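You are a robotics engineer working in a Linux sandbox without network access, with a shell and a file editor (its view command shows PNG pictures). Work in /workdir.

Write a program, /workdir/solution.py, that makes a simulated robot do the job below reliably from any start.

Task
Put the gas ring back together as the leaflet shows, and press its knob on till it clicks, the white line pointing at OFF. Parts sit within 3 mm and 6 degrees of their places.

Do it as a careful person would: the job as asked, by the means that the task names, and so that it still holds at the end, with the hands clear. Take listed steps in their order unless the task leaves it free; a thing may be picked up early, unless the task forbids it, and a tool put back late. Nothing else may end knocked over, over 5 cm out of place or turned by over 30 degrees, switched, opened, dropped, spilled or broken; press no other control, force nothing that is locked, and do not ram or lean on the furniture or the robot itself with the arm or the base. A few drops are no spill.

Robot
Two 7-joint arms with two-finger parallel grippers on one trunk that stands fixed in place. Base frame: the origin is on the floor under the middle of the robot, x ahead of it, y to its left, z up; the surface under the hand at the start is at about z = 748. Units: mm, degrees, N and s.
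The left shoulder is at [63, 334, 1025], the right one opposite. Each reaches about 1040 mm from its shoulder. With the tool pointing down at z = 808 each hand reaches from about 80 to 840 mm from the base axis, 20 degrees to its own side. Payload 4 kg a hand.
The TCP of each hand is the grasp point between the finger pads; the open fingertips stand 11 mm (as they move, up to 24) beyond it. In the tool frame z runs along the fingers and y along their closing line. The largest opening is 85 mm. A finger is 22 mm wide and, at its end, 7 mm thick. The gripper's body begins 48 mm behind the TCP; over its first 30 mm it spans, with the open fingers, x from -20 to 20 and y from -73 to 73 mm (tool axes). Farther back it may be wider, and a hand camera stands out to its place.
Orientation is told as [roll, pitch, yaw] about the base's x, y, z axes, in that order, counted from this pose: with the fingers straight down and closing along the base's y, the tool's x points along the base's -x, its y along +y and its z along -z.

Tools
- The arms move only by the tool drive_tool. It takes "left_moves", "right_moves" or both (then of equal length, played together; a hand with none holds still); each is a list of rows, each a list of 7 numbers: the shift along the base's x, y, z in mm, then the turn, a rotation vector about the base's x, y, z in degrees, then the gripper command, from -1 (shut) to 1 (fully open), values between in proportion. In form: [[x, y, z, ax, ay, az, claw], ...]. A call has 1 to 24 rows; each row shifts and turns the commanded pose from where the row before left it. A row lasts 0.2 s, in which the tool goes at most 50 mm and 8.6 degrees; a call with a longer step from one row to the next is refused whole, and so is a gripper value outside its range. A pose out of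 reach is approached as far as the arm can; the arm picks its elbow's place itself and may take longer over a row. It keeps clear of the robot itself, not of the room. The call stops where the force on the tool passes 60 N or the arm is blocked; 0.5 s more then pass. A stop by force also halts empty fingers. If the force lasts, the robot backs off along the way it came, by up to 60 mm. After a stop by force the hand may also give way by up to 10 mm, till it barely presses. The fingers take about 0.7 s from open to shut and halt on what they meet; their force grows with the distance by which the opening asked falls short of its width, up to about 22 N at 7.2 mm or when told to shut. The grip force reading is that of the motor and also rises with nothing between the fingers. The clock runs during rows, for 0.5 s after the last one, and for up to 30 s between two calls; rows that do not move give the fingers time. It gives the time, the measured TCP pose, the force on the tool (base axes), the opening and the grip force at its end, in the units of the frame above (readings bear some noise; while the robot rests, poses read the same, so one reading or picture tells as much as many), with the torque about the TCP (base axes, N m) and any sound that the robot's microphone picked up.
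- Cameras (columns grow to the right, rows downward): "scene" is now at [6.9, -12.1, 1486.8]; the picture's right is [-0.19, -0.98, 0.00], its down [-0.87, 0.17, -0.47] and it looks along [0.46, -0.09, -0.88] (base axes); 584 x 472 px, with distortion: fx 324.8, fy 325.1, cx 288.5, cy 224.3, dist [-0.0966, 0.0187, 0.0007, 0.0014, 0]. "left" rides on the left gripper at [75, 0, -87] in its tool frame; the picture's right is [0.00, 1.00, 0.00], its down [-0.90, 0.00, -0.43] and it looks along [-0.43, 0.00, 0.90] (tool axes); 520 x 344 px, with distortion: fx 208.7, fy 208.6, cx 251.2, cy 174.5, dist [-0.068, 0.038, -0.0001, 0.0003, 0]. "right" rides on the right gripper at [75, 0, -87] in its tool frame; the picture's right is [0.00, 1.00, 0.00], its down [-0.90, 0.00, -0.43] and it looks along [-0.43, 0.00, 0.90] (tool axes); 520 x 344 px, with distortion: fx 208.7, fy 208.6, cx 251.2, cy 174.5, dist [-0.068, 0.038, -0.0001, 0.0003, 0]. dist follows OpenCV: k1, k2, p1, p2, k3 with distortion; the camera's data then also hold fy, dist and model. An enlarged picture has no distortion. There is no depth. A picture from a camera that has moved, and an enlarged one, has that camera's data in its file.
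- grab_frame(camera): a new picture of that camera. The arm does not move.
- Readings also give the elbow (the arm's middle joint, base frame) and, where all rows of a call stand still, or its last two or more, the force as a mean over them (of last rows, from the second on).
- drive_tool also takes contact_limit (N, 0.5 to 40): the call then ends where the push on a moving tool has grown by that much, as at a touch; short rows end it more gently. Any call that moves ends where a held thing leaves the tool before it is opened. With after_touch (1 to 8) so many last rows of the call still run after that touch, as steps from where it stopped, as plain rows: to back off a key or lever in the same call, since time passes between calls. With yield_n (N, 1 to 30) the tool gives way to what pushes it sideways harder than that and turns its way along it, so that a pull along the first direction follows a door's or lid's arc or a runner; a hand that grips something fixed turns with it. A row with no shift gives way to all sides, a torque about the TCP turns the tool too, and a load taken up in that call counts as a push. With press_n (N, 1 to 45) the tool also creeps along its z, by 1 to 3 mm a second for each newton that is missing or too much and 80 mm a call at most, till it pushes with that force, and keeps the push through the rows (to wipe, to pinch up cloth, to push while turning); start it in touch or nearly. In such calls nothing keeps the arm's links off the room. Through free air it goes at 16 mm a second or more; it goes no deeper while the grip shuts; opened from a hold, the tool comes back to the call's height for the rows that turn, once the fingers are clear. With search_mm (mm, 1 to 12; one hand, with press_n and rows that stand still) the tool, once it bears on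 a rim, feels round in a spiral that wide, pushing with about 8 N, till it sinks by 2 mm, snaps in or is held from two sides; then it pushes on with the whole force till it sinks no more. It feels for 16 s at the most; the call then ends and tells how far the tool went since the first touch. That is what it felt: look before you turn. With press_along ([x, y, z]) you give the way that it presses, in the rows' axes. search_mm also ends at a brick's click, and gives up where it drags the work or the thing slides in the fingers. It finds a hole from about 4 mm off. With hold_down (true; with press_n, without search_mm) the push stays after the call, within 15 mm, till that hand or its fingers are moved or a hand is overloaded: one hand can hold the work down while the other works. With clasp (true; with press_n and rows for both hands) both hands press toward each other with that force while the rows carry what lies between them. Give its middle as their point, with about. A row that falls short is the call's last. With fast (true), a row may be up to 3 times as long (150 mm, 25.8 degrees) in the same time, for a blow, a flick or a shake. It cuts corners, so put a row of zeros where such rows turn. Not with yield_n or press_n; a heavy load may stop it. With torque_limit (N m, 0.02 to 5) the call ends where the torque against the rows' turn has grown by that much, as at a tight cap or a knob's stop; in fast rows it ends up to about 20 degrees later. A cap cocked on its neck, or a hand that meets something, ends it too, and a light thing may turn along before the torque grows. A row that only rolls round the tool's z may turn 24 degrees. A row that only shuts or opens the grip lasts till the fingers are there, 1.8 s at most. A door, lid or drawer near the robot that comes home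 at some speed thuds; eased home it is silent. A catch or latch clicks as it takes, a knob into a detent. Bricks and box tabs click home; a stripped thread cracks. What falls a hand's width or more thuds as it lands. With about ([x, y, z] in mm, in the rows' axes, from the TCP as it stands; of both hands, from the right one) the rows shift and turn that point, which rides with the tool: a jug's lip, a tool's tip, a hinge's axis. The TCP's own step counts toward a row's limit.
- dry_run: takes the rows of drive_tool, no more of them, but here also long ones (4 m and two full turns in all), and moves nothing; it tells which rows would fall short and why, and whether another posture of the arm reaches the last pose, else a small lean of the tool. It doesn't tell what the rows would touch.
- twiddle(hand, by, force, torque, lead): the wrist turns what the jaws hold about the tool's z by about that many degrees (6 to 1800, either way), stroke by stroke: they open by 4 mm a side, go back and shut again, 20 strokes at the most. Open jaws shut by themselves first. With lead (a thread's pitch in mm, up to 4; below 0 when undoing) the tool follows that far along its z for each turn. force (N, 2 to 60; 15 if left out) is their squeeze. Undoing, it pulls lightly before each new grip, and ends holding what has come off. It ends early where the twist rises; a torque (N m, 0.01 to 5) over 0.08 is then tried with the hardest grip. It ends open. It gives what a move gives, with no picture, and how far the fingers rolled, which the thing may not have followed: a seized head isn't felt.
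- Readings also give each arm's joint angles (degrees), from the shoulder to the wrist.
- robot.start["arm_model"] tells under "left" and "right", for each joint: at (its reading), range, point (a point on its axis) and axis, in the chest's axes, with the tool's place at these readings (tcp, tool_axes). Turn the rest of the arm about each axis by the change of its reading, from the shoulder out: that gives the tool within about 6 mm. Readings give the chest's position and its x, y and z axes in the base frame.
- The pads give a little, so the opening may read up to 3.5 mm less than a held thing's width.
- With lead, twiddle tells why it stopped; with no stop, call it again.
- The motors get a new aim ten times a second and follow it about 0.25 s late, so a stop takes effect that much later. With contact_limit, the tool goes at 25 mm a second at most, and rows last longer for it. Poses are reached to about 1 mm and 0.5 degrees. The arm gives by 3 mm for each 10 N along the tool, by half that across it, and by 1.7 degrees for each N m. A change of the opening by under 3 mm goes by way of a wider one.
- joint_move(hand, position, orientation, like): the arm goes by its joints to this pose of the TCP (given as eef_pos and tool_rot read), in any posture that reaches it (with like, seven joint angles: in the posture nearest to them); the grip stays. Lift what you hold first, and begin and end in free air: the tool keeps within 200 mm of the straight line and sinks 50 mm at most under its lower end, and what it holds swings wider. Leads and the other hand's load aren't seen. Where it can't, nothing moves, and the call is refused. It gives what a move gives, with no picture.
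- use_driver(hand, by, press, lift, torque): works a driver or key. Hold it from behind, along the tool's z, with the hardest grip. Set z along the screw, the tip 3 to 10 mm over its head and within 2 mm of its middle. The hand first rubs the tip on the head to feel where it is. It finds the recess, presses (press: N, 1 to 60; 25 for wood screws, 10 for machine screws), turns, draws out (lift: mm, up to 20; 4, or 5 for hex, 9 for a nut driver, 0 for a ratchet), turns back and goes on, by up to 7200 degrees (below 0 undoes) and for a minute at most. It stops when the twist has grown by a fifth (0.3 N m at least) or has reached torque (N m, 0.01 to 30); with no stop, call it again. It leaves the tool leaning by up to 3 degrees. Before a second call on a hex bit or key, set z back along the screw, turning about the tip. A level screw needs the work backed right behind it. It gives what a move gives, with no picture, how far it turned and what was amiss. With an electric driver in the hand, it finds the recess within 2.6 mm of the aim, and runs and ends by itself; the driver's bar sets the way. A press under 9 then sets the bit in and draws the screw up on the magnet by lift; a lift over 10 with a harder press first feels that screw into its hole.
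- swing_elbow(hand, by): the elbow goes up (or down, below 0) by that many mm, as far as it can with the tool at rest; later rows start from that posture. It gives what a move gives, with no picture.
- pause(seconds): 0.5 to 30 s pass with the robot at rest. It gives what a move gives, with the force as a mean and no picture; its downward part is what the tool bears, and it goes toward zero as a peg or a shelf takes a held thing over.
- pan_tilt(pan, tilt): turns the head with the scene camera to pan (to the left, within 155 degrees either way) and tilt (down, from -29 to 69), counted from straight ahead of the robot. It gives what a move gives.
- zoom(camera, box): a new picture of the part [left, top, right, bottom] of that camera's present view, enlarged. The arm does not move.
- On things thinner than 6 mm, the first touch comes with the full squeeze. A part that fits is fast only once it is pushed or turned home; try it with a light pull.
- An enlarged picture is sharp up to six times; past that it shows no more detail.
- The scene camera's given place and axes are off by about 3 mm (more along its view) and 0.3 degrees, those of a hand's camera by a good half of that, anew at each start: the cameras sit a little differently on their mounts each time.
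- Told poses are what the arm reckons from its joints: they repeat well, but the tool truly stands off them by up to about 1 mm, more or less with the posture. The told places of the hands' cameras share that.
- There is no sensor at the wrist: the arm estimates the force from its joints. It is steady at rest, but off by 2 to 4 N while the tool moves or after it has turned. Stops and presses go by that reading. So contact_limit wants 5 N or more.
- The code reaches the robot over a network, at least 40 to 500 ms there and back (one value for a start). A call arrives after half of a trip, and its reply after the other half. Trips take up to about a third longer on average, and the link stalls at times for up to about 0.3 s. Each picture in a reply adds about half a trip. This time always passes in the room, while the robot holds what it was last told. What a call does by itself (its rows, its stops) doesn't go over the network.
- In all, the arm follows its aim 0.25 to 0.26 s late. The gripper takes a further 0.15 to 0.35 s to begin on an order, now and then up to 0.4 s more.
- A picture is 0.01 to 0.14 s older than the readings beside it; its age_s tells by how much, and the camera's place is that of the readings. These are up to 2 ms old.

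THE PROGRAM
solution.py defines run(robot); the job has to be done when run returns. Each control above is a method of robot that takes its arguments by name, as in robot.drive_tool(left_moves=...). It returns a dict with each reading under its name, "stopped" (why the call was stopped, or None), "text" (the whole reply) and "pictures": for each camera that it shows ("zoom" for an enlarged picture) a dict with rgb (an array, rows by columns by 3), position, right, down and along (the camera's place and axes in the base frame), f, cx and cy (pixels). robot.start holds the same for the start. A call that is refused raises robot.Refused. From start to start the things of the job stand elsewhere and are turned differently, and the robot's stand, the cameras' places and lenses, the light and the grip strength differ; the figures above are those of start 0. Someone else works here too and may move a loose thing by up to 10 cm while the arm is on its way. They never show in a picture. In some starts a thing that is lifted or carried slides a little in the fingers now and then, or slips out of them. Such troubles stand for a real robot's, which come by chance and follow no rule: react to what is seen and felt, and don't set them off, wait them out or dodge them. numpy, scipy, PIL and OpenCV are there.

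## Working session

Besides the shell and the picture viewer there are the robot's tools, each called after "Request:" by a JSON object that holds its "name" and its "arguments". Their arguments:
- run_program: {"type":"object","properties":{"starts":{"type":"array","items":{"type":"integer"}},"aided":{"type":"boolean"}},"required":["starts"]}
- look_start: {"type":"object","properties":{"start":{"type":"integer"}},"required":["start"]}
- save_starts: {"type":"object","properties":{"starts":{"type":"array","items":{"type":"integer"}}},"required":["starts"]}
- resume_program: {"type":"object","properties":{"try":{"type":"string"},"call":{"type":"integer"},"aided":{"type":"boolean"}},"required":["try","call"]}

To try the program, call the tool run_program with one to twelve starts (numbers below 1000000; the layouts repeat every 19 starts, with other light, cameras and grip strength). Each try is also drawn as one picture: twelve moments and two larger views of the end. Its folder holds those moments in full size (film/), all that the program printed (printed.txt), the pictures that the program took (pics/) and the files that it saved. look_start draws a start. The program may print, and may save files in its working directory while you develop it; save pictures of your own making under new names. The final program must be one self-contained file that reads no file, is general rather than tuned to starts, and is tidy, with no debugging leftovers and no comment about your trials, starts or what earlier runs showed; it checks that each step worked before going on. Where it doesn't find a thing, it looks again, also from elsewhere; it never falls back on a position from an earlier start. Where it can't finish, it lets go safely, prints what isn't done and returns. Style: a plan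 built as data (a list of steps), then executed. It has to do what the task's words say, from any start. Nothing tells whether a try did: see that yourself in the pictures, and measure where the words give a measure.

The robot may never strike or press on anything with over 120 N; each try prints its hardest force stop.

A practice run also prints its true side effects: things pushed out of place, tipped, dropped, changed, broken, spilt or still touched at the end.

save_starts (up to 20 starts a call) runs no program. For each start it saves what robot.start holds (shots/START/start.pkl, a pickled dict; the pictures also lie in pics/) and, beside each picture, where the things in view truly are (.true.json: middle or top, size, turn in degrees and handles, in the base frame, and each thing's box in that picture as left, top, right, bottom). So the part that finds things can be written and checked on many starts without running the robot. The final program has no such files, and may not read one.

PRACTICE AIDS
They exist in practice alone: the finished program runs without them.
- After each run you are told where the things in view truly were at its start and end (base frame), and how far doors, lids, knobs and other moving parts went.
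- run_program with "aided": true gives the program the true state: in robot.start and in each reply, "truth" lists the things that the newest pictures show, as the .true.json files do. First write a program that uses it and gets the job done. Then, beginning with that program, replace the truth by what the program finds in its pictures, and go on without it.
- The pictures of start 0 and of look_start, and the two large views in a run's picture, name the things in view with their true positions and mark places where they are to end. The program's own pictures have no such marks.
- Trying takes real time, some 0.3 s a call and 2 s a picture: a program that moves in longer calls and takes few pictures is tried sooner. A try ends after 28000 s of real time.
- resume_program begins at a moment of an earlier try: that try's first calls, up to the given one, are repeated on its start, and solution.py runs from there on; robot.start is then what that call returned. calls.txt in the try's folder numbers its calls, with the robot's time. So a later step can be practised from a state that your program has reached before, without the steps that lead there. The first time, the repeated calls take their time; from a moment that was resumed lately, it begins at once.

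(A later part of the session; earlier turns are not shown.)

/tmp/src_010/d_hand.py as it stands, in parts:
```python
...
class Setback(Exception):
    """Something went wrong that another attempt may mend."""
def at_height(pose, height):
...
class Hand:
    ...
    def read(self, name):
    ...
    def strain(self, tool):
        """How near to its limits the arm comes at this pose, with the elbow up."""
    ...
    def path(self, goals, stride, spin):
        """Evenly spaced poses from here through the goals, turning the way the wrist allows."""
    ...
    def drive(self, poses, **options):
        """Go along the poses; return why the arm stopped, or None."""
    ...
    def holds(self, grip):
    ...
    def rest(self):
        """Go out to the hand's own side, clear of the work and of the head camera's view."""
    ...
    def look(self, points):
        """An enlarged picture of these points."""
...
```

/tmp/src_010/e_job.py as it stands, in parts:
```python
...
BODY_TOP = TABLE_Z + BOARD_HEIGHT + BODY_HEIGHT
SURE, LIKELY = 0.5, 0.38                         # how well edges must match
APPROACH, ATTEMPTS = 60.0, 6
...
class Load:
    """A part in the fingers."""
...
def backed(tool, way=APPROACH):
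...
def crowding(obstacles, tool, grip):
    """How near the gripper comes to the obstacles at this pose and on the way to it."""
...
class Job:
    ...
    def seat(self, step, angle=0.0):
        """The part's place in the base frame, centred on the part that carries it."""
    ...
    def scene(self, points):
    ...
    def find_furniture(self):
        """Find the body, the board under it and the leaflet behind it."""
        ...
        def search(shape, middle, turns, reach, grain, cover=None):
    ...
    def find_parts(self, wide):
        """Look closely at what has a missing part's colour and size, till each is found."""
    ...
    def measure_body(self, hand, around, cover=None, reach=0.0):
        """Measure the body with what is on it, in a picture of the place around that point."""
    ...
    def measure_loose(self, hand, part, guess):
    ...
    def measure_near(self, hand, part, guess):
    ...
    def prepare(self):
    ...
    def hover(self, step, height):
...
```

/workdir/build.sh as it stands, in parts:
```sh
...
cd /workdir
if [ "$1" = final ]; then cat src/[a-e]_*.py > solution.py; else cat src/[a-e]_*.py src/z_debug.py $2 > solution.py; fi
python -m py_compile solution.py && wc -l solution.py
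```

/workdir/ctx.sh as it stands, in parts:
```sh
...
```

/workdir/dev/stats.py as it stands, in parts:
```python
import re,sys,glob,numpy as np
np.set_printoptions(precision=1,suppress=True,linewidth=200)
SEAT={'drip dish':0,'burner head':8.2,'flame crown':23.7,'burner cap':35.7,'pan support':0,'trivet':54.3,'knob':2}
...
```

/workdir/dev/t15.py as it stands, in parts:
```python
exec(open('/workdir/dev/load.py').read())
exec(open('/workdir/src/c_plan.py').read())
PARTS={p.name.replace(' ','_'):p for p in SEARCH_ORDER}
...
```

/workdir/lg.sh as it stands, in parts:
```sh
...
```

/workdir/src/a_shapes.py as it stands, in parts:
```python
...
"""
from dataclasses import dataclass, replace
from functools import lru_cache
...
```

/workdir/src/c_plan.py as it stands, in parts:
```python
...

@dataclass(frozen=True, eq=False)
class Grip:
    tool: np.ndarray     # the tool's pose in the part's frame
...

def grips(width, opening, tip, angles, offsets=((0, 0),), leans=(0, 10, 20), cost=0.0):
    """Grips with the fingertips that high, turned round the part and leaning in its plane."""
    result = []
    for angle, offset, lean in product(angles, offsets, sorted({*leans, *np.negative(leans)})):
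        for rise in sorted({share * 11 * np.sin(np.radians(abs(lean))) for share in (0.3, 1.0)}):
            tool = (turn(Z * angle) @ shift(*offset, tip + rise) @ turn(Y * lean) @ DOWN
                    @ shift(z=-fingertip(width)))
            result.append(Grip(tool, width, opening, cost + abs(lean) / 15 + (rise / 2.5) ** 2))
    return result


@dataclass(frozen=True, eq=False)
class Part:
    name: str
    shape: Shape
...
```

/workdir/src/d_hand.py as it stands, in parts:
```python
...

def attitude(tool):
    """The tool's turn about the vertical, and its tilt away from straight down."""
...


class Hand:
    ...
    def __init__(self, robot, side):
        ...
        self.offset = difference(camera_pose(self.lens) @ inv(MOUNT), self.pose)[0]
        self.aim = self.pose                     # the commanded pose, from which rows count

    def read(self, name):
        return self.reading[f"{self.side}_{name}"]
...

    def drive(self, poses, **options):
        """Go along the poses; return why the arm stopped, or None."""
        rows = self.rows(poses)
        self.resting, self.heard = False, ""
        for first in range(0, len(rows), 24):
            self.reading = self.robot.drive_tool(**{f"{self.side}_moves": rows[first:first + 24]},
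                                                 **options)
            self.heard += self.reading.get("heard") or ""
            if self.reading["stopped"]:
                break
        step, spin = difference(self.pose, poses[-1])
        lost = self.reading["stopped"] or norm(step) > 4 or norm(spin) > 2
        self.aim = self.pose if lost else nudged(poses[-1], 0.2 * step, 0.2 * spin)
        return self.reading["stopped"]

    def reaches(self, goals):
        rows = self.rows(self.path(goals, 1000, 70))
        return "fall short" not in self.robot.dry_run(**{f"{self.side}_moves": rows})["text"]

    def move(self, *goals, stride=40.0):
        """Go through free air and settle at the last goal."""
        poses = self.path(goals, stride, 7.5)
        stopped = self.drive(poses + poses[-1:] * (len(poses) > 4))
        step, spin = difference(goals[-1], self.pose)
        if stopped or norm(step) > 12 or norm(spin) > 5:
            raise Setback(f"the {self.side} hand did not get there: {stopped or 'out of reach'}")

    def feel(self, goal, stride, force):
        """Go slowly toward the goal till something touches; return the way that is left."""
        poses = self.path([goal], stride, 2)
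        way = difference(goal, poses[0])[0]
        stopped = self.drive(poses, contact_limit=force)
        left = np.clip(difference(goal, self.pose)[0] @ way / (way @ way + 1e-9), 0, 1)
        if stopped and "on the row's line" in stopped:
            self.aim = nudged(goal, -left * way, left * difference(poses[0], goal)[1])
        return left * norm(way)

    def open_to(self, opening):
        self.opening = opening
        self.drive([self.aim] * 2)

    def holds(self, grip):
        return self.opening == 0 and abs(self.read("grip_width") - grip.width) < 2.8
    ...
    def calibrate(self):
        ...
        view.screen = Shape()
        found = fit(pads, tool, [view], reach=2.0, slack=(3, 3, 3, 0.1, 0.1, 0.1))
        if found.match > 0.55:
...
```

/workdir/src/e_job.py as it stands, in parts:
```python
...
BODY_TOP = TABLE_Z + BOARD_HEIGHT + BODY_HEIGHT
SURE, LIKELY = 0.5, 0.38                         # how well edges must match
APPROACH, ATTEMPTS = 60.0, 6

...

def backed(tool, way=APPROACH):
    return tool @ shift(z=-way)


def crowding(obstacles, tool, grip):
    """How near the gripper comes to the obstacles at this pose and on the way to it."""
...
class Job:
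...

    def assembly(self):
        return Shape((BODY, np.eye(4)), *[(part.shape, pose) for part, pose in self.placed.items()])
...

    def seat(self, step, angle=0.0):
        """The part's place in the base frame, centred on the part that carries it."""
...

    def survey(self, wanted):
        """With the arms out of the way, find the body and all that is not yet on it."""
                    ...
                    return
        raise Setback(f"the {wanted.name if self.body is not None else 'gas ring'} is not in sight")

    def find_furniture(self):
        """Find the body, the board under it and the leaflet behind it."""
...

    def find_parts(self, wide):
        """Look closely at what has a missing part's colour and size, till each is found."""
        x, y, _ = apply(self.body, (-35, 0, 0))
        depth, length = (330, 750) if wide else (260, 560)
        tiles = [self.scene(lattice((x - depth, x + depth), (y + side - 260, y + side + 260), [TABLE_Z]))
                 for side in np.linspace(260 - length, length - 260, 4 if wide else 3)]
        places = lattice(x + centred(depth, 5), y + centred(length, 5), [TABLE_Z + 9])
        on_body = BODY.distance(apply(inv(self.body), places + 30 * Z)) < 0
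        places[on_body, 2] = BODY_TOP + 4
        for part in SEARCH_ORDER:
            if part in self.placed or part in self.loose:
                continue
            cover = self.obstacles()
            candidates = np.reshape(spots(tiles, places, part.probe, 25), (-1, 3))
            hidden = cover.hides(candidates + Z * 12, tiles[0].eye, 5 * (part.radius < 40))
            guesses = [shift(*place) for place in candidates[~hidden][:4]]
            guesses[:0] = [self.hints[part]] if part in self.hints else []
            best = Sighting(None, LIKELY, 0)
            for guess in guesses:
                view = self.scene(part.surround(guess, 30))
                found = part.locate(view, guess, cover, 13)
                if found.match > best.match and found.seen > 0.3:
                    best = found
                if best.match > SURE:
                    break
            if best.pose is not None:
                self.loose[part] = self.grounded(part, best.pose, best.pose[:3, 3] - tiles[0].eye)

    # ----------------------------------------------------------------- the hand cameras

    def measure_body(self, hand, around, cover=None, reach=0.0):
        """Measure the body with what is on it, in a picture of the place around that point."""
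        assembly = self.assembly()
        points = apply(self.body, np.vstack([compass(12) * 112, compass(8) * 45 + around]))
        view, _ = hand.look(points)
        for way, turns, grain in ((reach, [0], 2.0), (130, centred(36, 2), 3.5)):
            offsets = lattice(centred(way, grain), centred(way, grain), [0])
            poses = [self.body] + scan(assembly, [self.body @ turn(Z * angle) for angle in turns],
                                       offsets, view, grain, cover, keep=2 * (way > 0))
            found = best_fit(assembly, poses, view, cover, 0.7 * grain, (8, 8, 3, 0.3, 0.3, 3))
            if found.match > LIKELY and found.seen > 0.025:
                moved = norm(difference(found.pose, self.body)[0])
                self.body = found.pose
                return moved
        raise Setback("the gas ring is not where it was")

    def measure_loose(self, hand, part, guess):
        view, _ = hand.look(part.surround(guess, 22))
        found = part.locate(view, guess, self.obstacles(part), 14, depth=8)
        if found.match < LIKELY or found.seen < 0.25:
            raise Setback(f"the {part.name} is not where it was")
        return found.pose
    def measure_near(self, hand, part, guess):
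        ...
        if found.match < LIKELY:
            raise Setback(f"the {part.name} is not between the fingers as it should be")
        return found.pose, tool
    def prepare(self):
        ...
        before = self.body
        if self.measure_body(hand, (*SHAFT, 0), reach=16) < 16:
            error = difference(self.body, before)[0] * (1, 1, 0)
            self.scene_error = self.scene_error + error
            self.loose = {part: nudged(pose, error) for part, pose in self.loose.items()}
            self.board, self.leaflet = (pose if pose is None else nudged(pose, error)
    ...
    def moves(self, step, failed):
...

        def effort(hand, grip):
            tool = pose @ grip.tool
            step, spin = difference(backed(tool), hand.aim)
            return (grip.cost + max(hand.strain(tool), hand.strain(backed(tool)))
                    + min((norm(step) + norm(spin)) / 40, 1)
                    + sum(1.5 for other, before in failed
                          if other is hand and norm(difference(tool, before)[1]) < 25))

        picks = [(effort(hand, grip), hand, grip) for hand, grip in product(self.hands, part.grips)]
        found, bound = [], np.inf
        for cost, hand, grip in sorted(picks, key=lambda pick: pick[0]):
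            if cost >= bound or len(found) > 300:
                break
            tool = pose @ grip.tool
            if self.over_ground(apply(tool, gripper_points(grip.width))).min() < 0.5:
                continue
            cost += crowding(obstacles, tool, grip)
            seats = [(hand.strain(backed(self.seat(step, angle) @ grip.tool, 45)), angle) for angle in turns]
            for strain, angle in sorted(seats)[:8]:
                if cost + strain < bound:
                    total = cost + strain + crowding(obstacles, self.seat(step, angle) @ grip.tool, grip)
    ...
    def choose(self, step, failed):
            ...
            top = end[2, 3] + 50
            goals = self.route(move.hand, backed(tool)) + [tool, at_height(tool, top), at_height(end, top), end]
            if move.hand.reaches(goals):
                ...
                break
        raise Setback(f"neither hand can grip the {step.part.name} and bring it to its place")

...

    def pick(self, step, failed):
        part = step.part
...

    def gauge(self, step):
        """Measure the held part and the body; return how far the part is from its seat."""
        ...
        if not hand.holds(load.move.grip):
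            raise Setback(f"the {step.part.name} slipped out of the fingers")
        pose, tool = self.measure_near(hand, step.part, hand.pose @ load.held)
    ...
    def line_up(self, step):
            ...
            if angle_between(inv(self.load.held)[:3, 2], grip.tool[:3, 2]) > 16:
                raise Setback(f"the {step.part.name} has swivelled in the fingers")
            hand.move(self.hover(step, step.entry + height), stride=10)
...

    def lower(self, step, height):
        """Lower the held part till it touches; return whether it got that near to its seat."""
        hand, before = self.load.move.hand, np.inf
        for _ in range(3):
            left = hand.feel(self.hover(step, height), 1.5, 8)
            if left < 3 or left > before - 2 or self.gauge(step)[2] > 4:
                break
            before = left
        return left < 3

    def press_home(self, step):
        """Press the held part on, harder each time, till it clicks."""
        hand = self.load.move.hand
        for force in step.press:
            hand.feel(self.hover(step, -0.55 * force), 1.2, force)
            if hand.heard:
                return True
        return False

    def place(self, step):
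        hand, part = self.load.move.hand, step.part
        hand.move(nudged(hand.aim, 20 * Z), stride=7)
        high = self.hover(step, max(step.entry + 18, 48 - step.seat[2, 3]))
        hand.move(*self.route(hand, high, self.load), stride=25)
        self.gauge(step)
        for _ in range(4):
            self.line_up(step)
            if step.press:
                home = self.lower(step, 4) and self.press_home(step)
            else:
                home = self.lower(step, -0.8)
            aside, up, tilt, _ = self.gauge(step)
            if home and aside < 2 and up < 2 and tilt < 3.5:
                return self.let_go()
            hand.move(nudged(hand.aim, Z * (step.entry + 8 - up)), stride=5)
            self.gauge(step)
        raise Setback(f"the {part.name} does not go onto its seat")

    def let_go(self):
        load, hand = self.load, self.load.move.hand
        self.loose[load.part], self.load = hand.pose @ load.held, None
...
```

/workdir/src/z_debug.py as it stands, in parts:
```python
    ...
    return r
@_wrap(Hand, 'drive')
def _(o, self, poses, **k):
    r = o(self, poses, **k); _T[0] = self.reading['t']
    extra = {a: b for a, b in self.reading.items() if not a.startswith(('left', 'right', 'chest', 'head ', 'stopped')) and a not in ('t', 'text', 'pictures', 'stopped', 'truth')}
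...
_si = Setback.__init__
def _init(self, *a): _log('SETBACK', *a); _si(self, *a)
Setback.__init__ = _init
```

View /tmp/m.png

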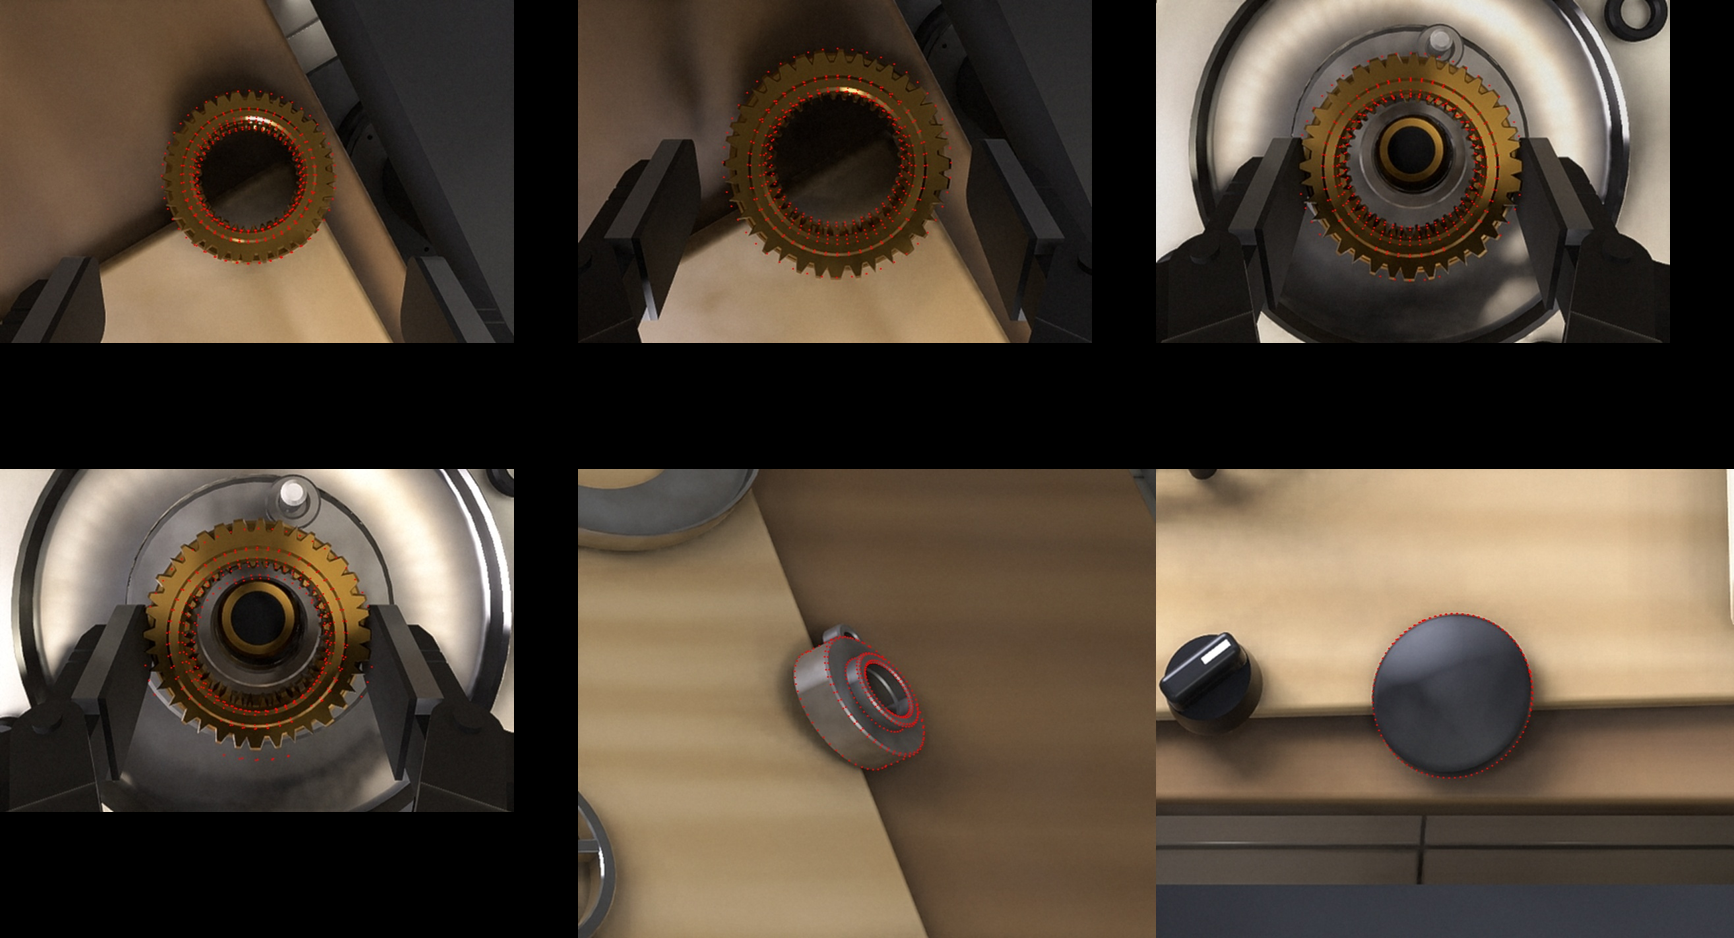

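```bash
cd /workdir && cat > dev/ed.py <<'E'
def sub(p,old,new,count=1):
    s=open(p).read(); assert s.count(old)>=1,(p,old); open(p,'w').write(s.replace(old,new,count))
def between(p,a,b,new):
    s=open(p).read(); i=s.index(a); j=s.index(b,i) if b else len(s); open(p,'w').write(s[:i]+new+s[j:])
A,B,C,D,E,ZZ=['/workdir/src/'+n for n in('a_shapes.py','b_vision.py','c_plan.py','d_hand.py','e_job.py','z_debug.py')]
E
python - <<'EOF'
exec(open('/workdir/dev/ed.py').read())
between(C,'def grips(','@dataclass(frozen=True, eq=False)\nclass Part','''def grips(width, opening, tip, angles, offsets=((0, 0),), leans=(0, 10, 20), cost=0.0):
    """Grips with the fingertips that high, turned round the part and leaning in its plane."""
    result = []
    for angle, offset, lean in product(angles, offsets, sorted({*leans, *np.negative(leans)})):
        overhead = max(lean - 10, 0) / 6         # from right above, the camera cannot tell tilt
        for rise in sorted({share * 11 * np.sin(np.radians(abs(lean))) for share in (0.3, 1.0)}):
            tool = (turn(Z * angle) @ shift(*offset, tip + rise) @ turn(Y * lean) @ DOWN
                    @ shift(z=-fingertip(width)))
            result.append(Grip(tool, width, opening,
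                               cost + abs(lean) / 15 + overhead + (rise / 2.5) ** 2))
    return result


''')
sub(D,'''        self.aim = self.pose                     # the commanded pose, from which rows count
''','''        self.aim = self.pose                     # the commanded pose, from which rows count
        self.heard = ""
''')
between(D,'    def drive(','    def holds(','''    def drive(self, poses, **options):
        """Go along the poses; return why the arm stopped, or None."""
        rows, self.resting = self.rows(poses), False
        for first in range(0, len(rows), 24):
            moves = {f"{self.side}_moves": rows[first:first + 24]}
            self.reading = self.robot.drive_tool(**moves, **options)
            self.heard += self.reading.get("heard") or ""
            if self.reading["stopped"]:
                self.aim = self.pose
                if "left the tool" in self.reading["stopped"]:
                    raise Setback("it slipped out of the fingers")
                return self.reading["stopped"]
            self.aim = poses[min(first + 24, len(rows))]
        return None

    def reaches(self, goals):
        rows = self.rows(self.path(goals, 1000, 70))
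        return "fall short" not in self.robot.dry_run(**{f"{self.side}_moves": rows})["text"]

    def move(self, *goals, stride=40.0):
        """Go through free air and settle at the last goal."""
        for legs, tolerance in ((goals, 3.0), (goals[-1:], 8.0)):
            poses = self.path(legs, stride, 7.5)
            stopped = self.drive(poses + poses[-1:] * (len(poses) > 4))
            step, spin = difference(self.pose, goals[-1])
            miss = max(norm(step), 2 * norm(spin))
            if miss < tolerance and not stopped:
                self.aim = nudged(self.aim, 0.2 * step, 0.2 * spin)
                return
            self.aim = self.pose
            if stopped or miss > 30:
                break
        raise Setback(f"the {self.side} hand did not get there: {stopped or 'out of reach'}")

    def feel(self, goal, stride, force):
        """Go slowly toward the goal; return the way that is left if a touch stopped it."""
        start = self.aim
        way = difference(goal, start)[0]
        stopped = self.drive(self.path([goal], stride, 2), contact_limit=force)
        if not stopped:
            return 0.0
        left = np.clip(difference(goal, self.pose)[0] @ way / (way @ way + 1e-9), 0, 1)
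        if "on the row's line" in stopped:
            self.aim[:3, 3] = goal[:3, 3] - left * way
        return left * norm(way)

    def ease(self):
        """Stop pressing down, without lifting."""
        sunk = self.pose[2, 3] - self.aim[2, 3]
        if sunk > 1:
            self.drive([self.aim, nudged(self.aim, Z * (sunk - 0.5))])

    def open_to(self, opening):
        self.opening = opening
        self.drive([self.aim] * 2)

    def withdraw(self, opening):
        """Open the fingers and draw them back from what they were round."""
        self.ease()
        self.open_to(opening)
        self.move(backed(self.aim, 12), stride=4)
        self.move(backed(self.aim, 35), stride=12)

''')
sub(D,'''def attitude(tool):''','''def backed(tool, way):
    return tool @ shift(z=-way)


def attitude(tool):''')
sub(D,"found = fit(pads, tool, [view], reach=2.0, slack=(3, 3, 3, 0.1, 0.1, 0.1))","found = fit(pads, tool, view, None, 2.0, (3, 3, 3, 0.1, 0.1, 0.1))")

sub(E,'''def backed(tool, way=APPROACH):
    return tool @ shift(z=-way)


''','')
sub(E,'APPROACH, ATTEMPTS = 60.0, 6','FAR, NEAR = 60.0, 30.0                           # how far from a grip the hand stops to look\nATTEMPTS = 8')
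between(E,'    def assembly(','    def seat(','''    def assembly(self, but=None):
        parts = [(part.shape, pose) for part, pose in self.placed.items() if part is not but]
        return Shape((BODY, np.eye(4)), *parts)

    def obstacles(self, but=None):
        things = [(part.shape, pose) for part, pose in self.loose.items() if part is not but]
        if self.leaflet is not None:
            things.append((LEAFLET, self.leaflet))
        return Shape((self.assembly(but), self.body), *things)

    def over_ground(self, points, margin):
        """How far the lowest point is over the table or the board, taken that much wider."""
        heights = points[:, 2] - TABLE_Z
        if self.board is not None:
            inside = abs(apply(inv(self.board), points)[:, :2]) < BOARD_HALF + margin
            heights = heights - BOARD_HEIGHT * inside.all(1)
        return heights.min()

    def grounded(self, part, pose, way):
        """The pose moved a little along that way, so that the part rests on the ground."""
        lying_flat = angle_between(pose[:3, 2], Z) < 3
        for depth in centred(14, 0.5):
            lowered = nudged(pose, way * depth / -way[2])
            points = lowered[None, :3, 3] if lying_flat else apply(lowered, part.shape.edges[:, :3])
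            if self.over_ground(points, 4 if lying_flat else -4) < 0.5:
                return lowered
        return pose

''')
between(E,'    def survey(','    def find_furniture','''    def clear_view(self, pan=0, tilt=58):
        """Take the arms out of the head camera's way, and turn it."""
        for hand in self.hands:
            hand.rest()
        self.robot.pan_tilt(pan=pan, tilt=tilt)
        self.lens = self.robot.grab_frame(camera="scene")["pictures"]["scene"]

    def survey(self, wanted):
        """Find the body and all that is not yet on it, from several sides if need be."""
        self.hints.update(self.loose)
        self.loose = {}
        for pan, tilt in ((0, 58), (-25, 52), (25, 52), (0, 68)):
            self.clear_view(pan, tilt)
            if self.find_furniture():
                self.find_parts(wide=pan != 0)
                if wanted in self.loose:
                    return
        raise Setback(f"the {wanted.name if self.body is not None else 'gas ring'} is not in sight")

''')
between(E,'    def find_parts(','    # ----------------------------------------------------------------- the hand cameras','''    def find_parts(self, wide):
        """Look closely at what resembles a missing part, till each is found."""
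        x, y, _ = apply(self.body, (-35, 0, 0))
        depth, length = (330, 750) if wide else (260, 560)
        tiles = [self.scene(lattice((x - depth, x + depth), (y + side - 260, y + side + 260), [TABLE_Z]))
                 for side in np.linspace(260 - length, length - 260, 4 if wide else 3)]
        ground = lattice(x + centred(depth, 4), y + centred(length, 4), [TABLE_Z + 9])
        ground = ground[BODY.distance(apply(inv(self.body), ground + 30 * Z)) > 0]
        on_top = apply(self.body, lattice(centred(144, 4) - 35, centred(124, 4), (2, 30, 58)))

        def guesses(part, cover):
            if part in self.hints:
                yield self.hints[part]
            for places in (ground, on_top):
                spots = part.spots(tiles, places)
                hidden = cover.hides(spots + Z * 12, tiles[0].eye, 5 * (part.radius < 40))
                yield from (shift(*spot) for spot in spots[~hidden][:5])

        for part in SEARCH_ORDER:
            if part in self.placed or part in self.loose:
                continue
            cover, best = self.obstacles(), Sighting(None, LIKELY, 0, 0)
            for guess in guesses(part, cover):
                found = part.locate(self.scene(part.surround(guess, 32)), guess, cover, 15)
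                if found.match > best.match and found.seen > 0.3:
                    best = found
                if best.match > SURE:
                    break
            if best.pose is not None:
                self.loose[part] = self.grounded(part, best.pose, best.pose[:3, 3] - tiles[0].eye)

    def inspect(self):
        """With the hands clear, look at the ring again; return the parts that have left their seats."""
        self.clear_view()
        view = self.scene(apply(self.body, lattice((-190, 120), (-130, 130), (0, 70))))
        self.body = fit(self.assembly(), self.body, view, None, 2.5, (5, 5, 5, 0.1, 0.1, 2)).pose
        astray = []
        for step in PLAN[:len(self.placed)]:
            part, pose = step.part, self.body @ self.placed[step.part]
            view = self.scene(part.surround(pose, 15))
            found = fit(part.shape, pose, view, self.obstacles(part), 1.0, (2, 2, 0.1, 0.5, 0.5, 3))
            aside, _, tilt, twist = self.misfit(step, found.pose)
            if found.seen > 0.3 and (found.match < 0.3 or aside > 3 or max(tilt, twist) > 6):
                astray.append(part)
        return astray

''')
between(E,'    def measure_body(','    def measure_loose','''    def measure_body(self, hand, around, cover=None, reach=0.0):
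        """Measure the body with what is on it, in a picture of the place around that point."""
        assembly = self.assembly()
        points = apply(self.body, np.vstack([compass(12) * 112, compass(8) * 45 + around]))
        view, _ = hand.look(points)
        if exposed(assembly, self.body, view, cover)[3] < 0.03:
            return
        for way, turns, grain in ((reach, [0], 2.0), (130, centred(36, 2), 3.5)):
            offsets = lattice(centred(way, grain), centred(way, grain), [0])
            poses = [self.body] + scan(assembly, [self.body @ turn(Z * angle) for angle in turns],
                                       offsets, view, grain, cover, keep=2 * (way > 0))
            found = best_fit(assembly, poses, view, cover, 0.7 * grain, (8, 8, 3, 0.3, 0.3, 3))
            if found.match > LIKELY and found.seen > 0.025:
                sight, error = apply(found.pose, around) - view.eye, found.pose[2, 3] - BODY_TOP
                excess = error - np.clip(error, -ARM_ERROR, ARM_ERROR)   # pictures tell depth least well
                self.body = nudged(found.pose, -excess * sight / sight[2])
                return
        raise Setback("the gas ring is not where it was")

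''')
sub(E,"SURE, LIKELY = 0.5, 0.38 ","ARM_ERROR = 1.4\nSURE, LIKELY = 0.5, 0.38 ")
sub(E,'''        if self.measure_body(hand, (*SHAFT, 0), reach=16) < 16:
            error = difference(self.body, before)[0] * (1, 1, 0)
''','''        self.measure_body(hand, (*SHAFT, 0), reach=16)
        error = difference(self.body, before)[0] * (1, 1, 0)
        if norm(error) < 16:
''')
between(E,'        def effort(','            seats = [','''        def effort(hand, grip):
            tool = pose @ grip.tool
            way, spin = difference(backed(tool, FAR), hand.aim)
            return (grip.cost + max(hand.strain(tool), hand.strain(backed(tool, FAR)))
                    + min((norm(way) + norm(spin)) / 40, 1)
                    + sum(1.5 for other, before in failed
                          if other is hand and norm(difference(tool, before)[1]) < 25))

        picks = [(effort(hand, grip), hand, grip) for hand, grip in product(self.hands, part.grips)]
        found, bound = [], np.inf
        for cost, hand, grip in sorted(picks, key=lambda pick: pick[0]):
            if cost >= bound or len(found) > 300:
                break
            tool = pose @ grip.tool
            points = apply(tool, np.vstack([gripper_points(grip.width), gripper_points(grip.opening)]))
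            if self.over_ground(points, 1) < 0.5:
                continue
            cost += sum(1.5 for margin in (3, 5, 8) if self.over_ground(points, margin) < 0.5)
            cost += crowding(obstacles, tool, grip)
''')
sub(E,"goals = self.route(move.hand, backed(tool)) +","goals = self.route(move.hand, backed(tool, FAR)) +")
between(E,'    def pick(','    def gauge(','''    def approach(self, step, failed):
        """Bring the open fingers just over the part, following it if it is not where it was."""
        part, way = step.part, FAR
        for _ in range(6):
            if way == FAR:
                move = self.choose(step, failed)
            hand, expected = move.hand, self.loose[part]
            hand.opening, goal = move.grip.opening, backed(expected @ move.grip.tool, way)
            offset, spin = difference(goal, hand.pose)
            if norm(offset) < 45 and norm(spin) < 30:
                hand.move(goal, stride=15)
            else:
                hand.move(*self.route(hand, goal))
            self.loose[part] = self.measure_loose(hand, part, expected)
            offset, spin = difference(self.loose[part], expected)
            steady = norm(offset) < 9 and norm(spin) < 7
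            if steady and way == NEAR:
                break
            way = NEAR if steady else FAR
        return move

    def pick(self, step, move):
        part, hand, grip = step.part, move.hand, move.grip
        goal = self.loose[part] @ grip.tool
        if norm(difference(backed(goal, NEAR), hand.pose)[0]) > 2:
            hand.move(backed(goal, NEAR - 2), stride=10)
        try:
            if hand.feel(goal, 4, 10) > 2.5:
                hand.feel(goal, 2, 10)
            self.loose[part], tool = self.measure_near(hand, part, self.loose[part])
            goal = self.loose[part] @ grip.tool
            offset, spin = difference(goal, tool)
            if norm(offset) > 6 or norm(spin) > 8:
                raise Setback("the fingers did not get round it")
            if norm(offset) > 1:
                hand.feel(nudged(hand.aim, difference(goal, hand.aim)[0]), 2, 10)
            held = inv(hand.pose) @ self.loose[part]
            hand.open_to(0)
            if not hand.holds(grip):
                raise Setback("the fingers missed it")
        except Setback:
            hand.withdraw(grip.opening)
            raise
        self.load = Load(part, move, held, hand.aim)
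        self.hints[part] = self.loose.pop(part)

''')
sub(E,'raise Setback(f"the {step.part.name} slipped out of the fingers")','raise Setback("it slipped out of the fingers")')
sub(E,'raise Setback(f"the {part.name} is not where it was")','raise Setback("it is not where it was")')
sub(E,'raise Setback(f"the {part.name} is not between the fingers as it should be")','raise Setback("it is not between the fingers as it should be")')
sub(E,'raise Setback(f"the {step.part.name} has swivelled in the fingers")','raise Setback("it has swivelled in the fingers")')
sub(E,'raise Setback(f"neither hand can grip the {step.part.name} and bring it to its place")','raise Setback("neither hand can grip it and bring it to its place")')
sub(E,'''raise Setback(f"the {wanted.name if self.body is not None else 'gas ring'} is not in sight")''','''raise Setback("the gas ring is not in sight" if self.body is None else "it is not in sight")''')
between(E,'    def lower(',None,'''    def lower(self, step, height):
        """Lower the held part toward that height over its seat, till a touch really stops it."""
        hand, before = self.load.move.hand, np.inf
        for _ in range(3):
            left = hand.feel(self.hover(step, height), 1.5, 8)
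            if left < 3 or left > before - 2 or self.gauge(step)[2] > 4:
                break
            before = left
        return left < 3

    def press_home(self, step):
        """Press the held part on, harder each time; return whether it clicked."""
        hand = self.load.move.hand
        hand.heard = ""
        entered = self.lower(step, 5)
        for force in step.press:
            if entered and not re.search("snap|click", hand.heard):
                hand.feel(self.hover(step, -0.55 * force), 1.2, force)
        hand.ease()
        return bool(re.search("snap|click", hand.heard))

    def place(self, step):
        """Carry the held part over, set it on its seat and let go."""
        hand = self.load.move.hand
        hand.move(nudged(hand.aim, 20 * Z), stride=7)
        high = self.hover(step, max(step.entry + 18, 48 - step.seat[2, 3]))
        hand.move(*self.route(hand, high, self.load), stride=25)
        self.gauge(step)
        for _ in range(4):
            self.line_up(step)
            if step.press and self.press_home(step):
                return self.let_go()
            if not step.press:
                self.lower(step, -0.8)
            aside, up, tilt, _ = self.gauge(step)
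            if not step.press and aside < 2 and up < 2.5 and tilt < 3.5:
                return self.let_go()
            hand.move(at_height(hand.aim, hand.pose[2, 3] + step.entry + 8 - up), stride=5)
            self.gauge(step)
        raise Setback("it does not go onto its seat")

    def let_go(self):
        load, self.load = self.load, None
        self.loose[load.part] = load.move.hand.pose @ load.held
        load.move.hand.withdraw(load.move.grip.opening)

    def check(self, step, hand):
        """Look whether the part sits in its place, and count it to the assembly if so."""
        part = step.part
        pose = self.loose[part] = self.measure_near(hand, part, self.loose[part])[0]
        self.measure_body(hand, step.seat[:3, 3], Shape((part.shape, pose)))
        aside, up, tilt, twist = self.misfit(step, pose)
        if aside > 2.5 or not -4.5 < up < 2.5 or tilt > 3.5 or twist > 4:
            return False
        local = inv(self.body) @ self.loose.pop(part)
        self.placed[part] = shift(*local[:2, 3], step.seat[2, 3]) @ turn(Z * heading(local))
        return True

    def put_back(self):
        """Set a part that is still held down where it came from."""
        if self.load and self.load.move.hand.holds(self.load.move.grip):
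            hand = self.load.move.hand
            hand.move(*self.route(hand, nudged(self.load.source, 30 * Z), self.load), stride=25)
            hand.feel(self.load.source, 2, 8)
            self.let_go()
        self.load = None

    def attempt(self, step, failed):
        """Try a step once; failed collects the grips that have been tried for it."""
        if not self.prepared:
            self.prepare()
        move = self.approach(step, failed)
        failed.append((move.hand, self.loose[step.part] @ move.grip.tool))
        on_seat = self.misfit(step, self.loose[step.part])[0] < 5
        if on_seat and not step.press and self.check(step, move.hand):
            return
        self.pick(step, move)
        self.place(step)
        if not self.check(step, move.hand):
            raise Setback("it does not sit right")

    def carry_out(self, step):
        """Do a step, looking afresh after each setback; return whether it is done."""
        failed = []
        for count in range(ATTEMPTS):
            try:
                if count or step.part not in self.loose:
                    self.put_back()
                    self.survey(step.part)
                self.attempt(step, failed)
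                return True
            except (Setback, self.robot.Refused) as setback:
                print(f"{step.part.name}: {setback}")
        return False

    def finish(self):
        """Let go, take the hands away and return the parts that sit in their places."""
        astray = []
        try:
            self.put_back()
            astray = self.inspect() if self.placed else self.clear_view() or []
        except (Setback, self.robot.Refused) as setback:
            print(setback)
        return [part for part in self.placed if part not in astray]


def run(robot):
    job = Job(robot)
    for step in PLAN:
        if not job.carry_out(step):
            break
    done = job.finish()
    missing = [step.part.name for step in PLAN if step.part not in done]
    print("Not done: " + ", ".join(missing) if missing else "The gas ring is put together.")
''')
sub(A,'from dataclasses import','import re\nfrom dataclasses import')

sub(ZZ,'''@_wrap(Hand, 'drive')
def _(o, self, poses, **k):
    r = o(self, poses, **k); _T[0]''','''_fit = fit
def fit(shape, pose, view, cover, *a):
    r = _fit(shape, pose, view, cover, *a)
    if _sys._getframe(1).f_code.co_name == 'inspect': _save('inspect', view, shape, r, cover, pose)
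    return r
@_wrap(Hand, 'drive')
def _(o, self, poses, **k):
    r = o(self, poses, **k); _T[0]''')
sub(ZZ,'''def _init(self, *a): _log(''','''def _init(self, *a): _log(''')
EOF
./build.sh && python -m pyflakes solution.py 2>/dev/null | head; grep -n "BOARD\.\|APPROACH" src/*.py
```

```text
1573 solution.py
```

```bash
cd /workdir && python - <<'EOF'
exec(open('/workdir/dev/ed.py').read())
sub(E,'''            astray = self.inspect() if self.placed else self.clear_view() or []
''','''            self.clear_view()
            astray = self.inspect() if self.placed else []
''')
sub(E,'''        """With the hands clear, look at the ring again; return the parts that have left their seats."""
        self.clear_view()
''','''        """Look at the whole ring again; return the parts that have left their seats."""
''')
EOF
./build.sh
```

```text
1573 solution.py
```

Request:
{"name": "run_program", "arguments": {"starts": [14,9]}}

```text
start 14: the program ran to its end; ended at 404 s after 245 calls; force stops 0; side effects: none; picture: runs/011_start14/film.png
truly, at the start (base frame, mm): gas ring body middle [438.0, 6.0, 807.0], turned -89.0 degrees; drip dish middle [513.0, -228.0, 767.0], turned -89.0 degrees; burner head middle [406.0, -396.0, 766.0], turned 89.0 degrees; flame crown middle [286.0, -385.0, 765.0], turned 78.0 degrees; burner cap middle [440.0, 178.0, 766.0], turned 85.0 degrees; pan support middle [493.0, 353.0, 785.0], turned 103.0 degrees; coffee pot trivet middle [343.0, -203.0, 766.0], turned -89.0 degrees; gas knob middle [320.0, 269.0, 774.0], turned -102.0 degrees; beech pastry board middle [436.0, 6.0, 754.0], turned -89.0 degrees; gas ring leaflet middle [772.0, -5.0, 881.0], turned -81.0 degrees
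truly, at the end (base frame, mm): gas ring body middle [438.0, 6.0, 807.0], turned -89.0 degrees; drip dish middle [465.0, 7.0, 828.0], turned -61.0 degrees; burner head middle [464.0, -1.0, 840.0], turned -89.0 degrees; flame crown middle [464.0, 7.0, 853.0], turned -116.0 degrees; burner cap middle [464.0, 7.0, 862.0], turned 130.0 degrees; pan support middle [464.0, 7.0, 852.0], turned 91.0 degrees; coffee pot trivet middle [465.0, 6.0, 881.0], turned 1.0 degrees; gas knob middle [318.0, 5.0, 837.0], turned -89.0 degrees
trivet: it is not where it was
The gas ring is put together.

start 9: the program ran to its end; ended at 407 s after 232 calls; force stops 0; side effects: none; picture: runs/011_start9/film.png
truly, at the start (base frame, mm): gas ring body middle [590.0, 56.0, 807.0], turned -89.0 degrees; drip dish middle [669.0, -177.0, 767.0], turned -89.0 degrees; burner head middle [472.0, -255.0, 771.0], turned 90.0 degrees; flame crown middle [426.0, -150.0, 768.0], turned 133.0 degrees; burner cap middle [432.0, 270.0, 766.0], turned 176.0 degrees; pan support middle [619.0, 408.0, 791.0], turned -31.0 degrees; coffee pot trivet middle [520.0, -363.0, 761.0], turned 90.0 degrees; gas knob middle [438.0, 357.0, 774.0], turned 69.0 degrees; beech pastry board middle [588.0, 56.0, 754.0], turned -89.0 degrees
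truly, at the end (base frame, mm): gas ring body middle [590.0, 56.0, 807.0], turned -89.0 degrees; drip dish middle [618.0, 57.0, 828.0], turned -72.0 degrees; burner head middle [617.0, 48.0, 840.0], turned -89.0 degrees; flame crown middle [617.0, 56.0, 853.0], turned 149.0 degrees; burner cap middle [617.0, 55.0, 862.0], turned 147.0 degrees; pan support middle [617.0, 56.0, 852.0], turned 2.0 degrees; coffee pot trivet middle [617.0, 56.0, 881.0], turned 92.0 degrees; gas knob middle [470.0, 53.0, 837.0], turned -89.0 degrees
The gas ring is put together.
```

```bash
cd /workdir; grep -h -A1 inspect runs/011_start*/log.txt | grep -v '^--' | sed -E 's/ +/ /g' | cut -c1-170; W=190 ./ctx.sh 011_start14 SETBACK 5 0
```

```text
[ 395.3] see v111_inspect match 0.64 seen 1.00 [463.15 5.47 822.5 ] yaw 0.7 tilt 0.2 d [-1.19 -0.47 2.54] [0.02 0.17 0.08]
[ 395.3] see v112_inspect match 0.58 seen 0.63 [463.04 5.06 822.48] yaw 30.8 tilt 0.7 d [-0.26 -0.11 -0.02] [-0. 0.76 0.07]
[ 395.3] misfit inspect finish drip dish [ 0.42 -0.02 0.76 0. ]
[ 395.3] see v113_inspect match 0.46 seen 0.07 [462.35 5.89 830.7 ] yaw -92.1 tilt 0.2 d [-0.77 0.06 -0. ] [ 0.02 0.11 -2.61]
[ 395.3] misfit inspect finish burner head [0.91 0. 0.11 2.8 ]
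[ 395.3] see v114_inspect match 0.78 seen 0.04 [463.78 6. 846.2 ] yaw 165.7 tilt 0.2 d [0.84 0.11 0. ] [-0. 0.01 0. ]
[ 395.3] misfit inspect finish flame crown [0.72 0. 0.01 0. ]
[ 395.3] see v115_inspect match 0.59 seen 0.56 [462.87 5.68 858.2 ] yaw 45.9 tilt 0.3 d [-0.21 0.25 0. ] [-0.16 -0.25 -0.03]
[ 395.3] misfit inspect finish burner cap [0.19 0. 0.3 0. ]
[ 395.3] see v116_inspect match 0.57 seen 0.89 [462.77 5.26 822.56] yaw -44.4 tilt 0.1 d [-0.28 -0.01 0.06] [-0.02 0.1 0.04]
[ 395.3] misfit inspect finish pan support [0.44 0.06 0.1 0.03]
[ 395.3] see v117_inspect match 0.78 seen 0.99 [463.04 4.97 876.8 ] yaw 90.7 tilt 0.1 d [-0.15 -0.24 -0. ] [-0.09 0.13 0.05]
[ 395.3] misfit inspect finish trivet [ 0.19 -0. 0.16 0.05]
[ 395.3] see v118_inspect match 0.73 seen 1.00 [315.71 3.62 824.27] yaw 1.3 tilt 0.5 d [-0.04 0.06 0. ] [0.36 0.18 1.1 ]
[ 395.3] misfit inspect finish knob [0.27 0. 0.41 0.65]
[ 397.2] see v105_inspect match 0.63 seen 1.00 [617.25 54.56 819.04] yaw 1.6 tilt 0.3 d [-0.17 -0.87 -1.15] [-0.18 0.02 0.11]
[ 397.2] see v106_inspect match 0.57 seen 0.63 [617.76 55.18 819.02] yaw 16.3 tilt 0.5 d [-0.05 -0.27 -0.02] [ 0.03 0.61 -0.07]
[ 397.2] misfit inspect finish drip dish [ 0.81 -0.02 0.61 0. ]
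[ 397.2] see v107_inspect match 0.42 seen 0.11 [617.03 53.82 827.24] yaw -89.4 tilt 0.3 d [-0.62 -0.8 -0. ] [-0.09 0.07 -0.82]
[ 397.2] misfit inspect finish burner head [ 0.79 -0. 0.12 0.94]
[ 397.2] see v108_inspect match 0.70 seen 0.08 [617.42 54.09 842.74] yaw 16.6 tilt 0.2 d [0.12 0.27 0. ] [-0.01 0.03 -0. ]
[ 397.2] misfit inspect finish flame crown [0.62 0. 0.03 0. ]
[ 397.2] see v109_inspect match 0.71 seen 0.38 [617.84 53.42 854.75] yaw -28.3 tilt 0.4 d [0.15 0.06 0. ] [-0. -0.24 0.03]
[ 397.2] misfit inspect finish burner cap [0.71 0. 0.24 0. ]
[ 397.2] see v110_inspect match 0.65 seen 0.85 [616.87 53.63 819.09] yaw 46.6 tilt 0.3 d [-0.22 -0.27 0.04] [-0.03 0.03 -0.08]
[ 397.2] misfit inspect finish pan support [1. 0.04 0.04 0.02]
[ 397.2] see v111_inspect match 0.70 seen 0.99 [617.32 54.45 873.34] yaw 1.7 tilt 0.1 d [-0.11 0.24 -0. ] [ 0.13 0.06 -0.03]
[ 397.2] misfit inspect finish trivet [ 0.52 -0. 0.15 0.16]
[ 397.2] see v112_inspect match 0.82 seen 1.00 [470.08 50.44 820.67] yaw 1.0 tilt 0.3 d [-0.15 -0.1 0. ] [-0.06 0.09 -0.67]
[ 397.2] misfit inspect finish knob [0.07 0. 0.11 0.53]
[265.5] MOVE trivet right gripcost 0.0 w 6.0 pick [360.43 -204.94 787.97] -179 [0. 1.] strain 0.6 crowd 0.0 place -89 [0. -0.] strain 0.9 crowd 0.6 cpu 0.2
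[271.0] r 15 at [361.83 -204.49 846.04] err [0.86 0.85 -1.93] [-0.19 0.09 0.14] F [1.5, -0.3, -2.9] w 18.8 tw -22 
[271.0] see v073_locate_trivet match 0.58 seen 0.74 [342.8 -202.87 761.16] yaw 1.2 tilt 0.2 d [1.62 2.14 1.03] [-0.54 -0.6 0.45]
[273.5] r 2 at [362.21 -202.06 818.32] err [0.5 0.24 -0.88] [-0.03 -0.22 0.09] F [-0.8, -0.1, -3.1] w 18.8 tw -23 
[273.5] see v074_locate_trivet match 0.10 seen 0.30 [332.59 -218.86 764.67] yaw 1.9 tilt 15.7 d [-10.21 -15.99 3.51] [10.47 -11.75 0.67]
[273.5] SETBACK it is not where it was
```

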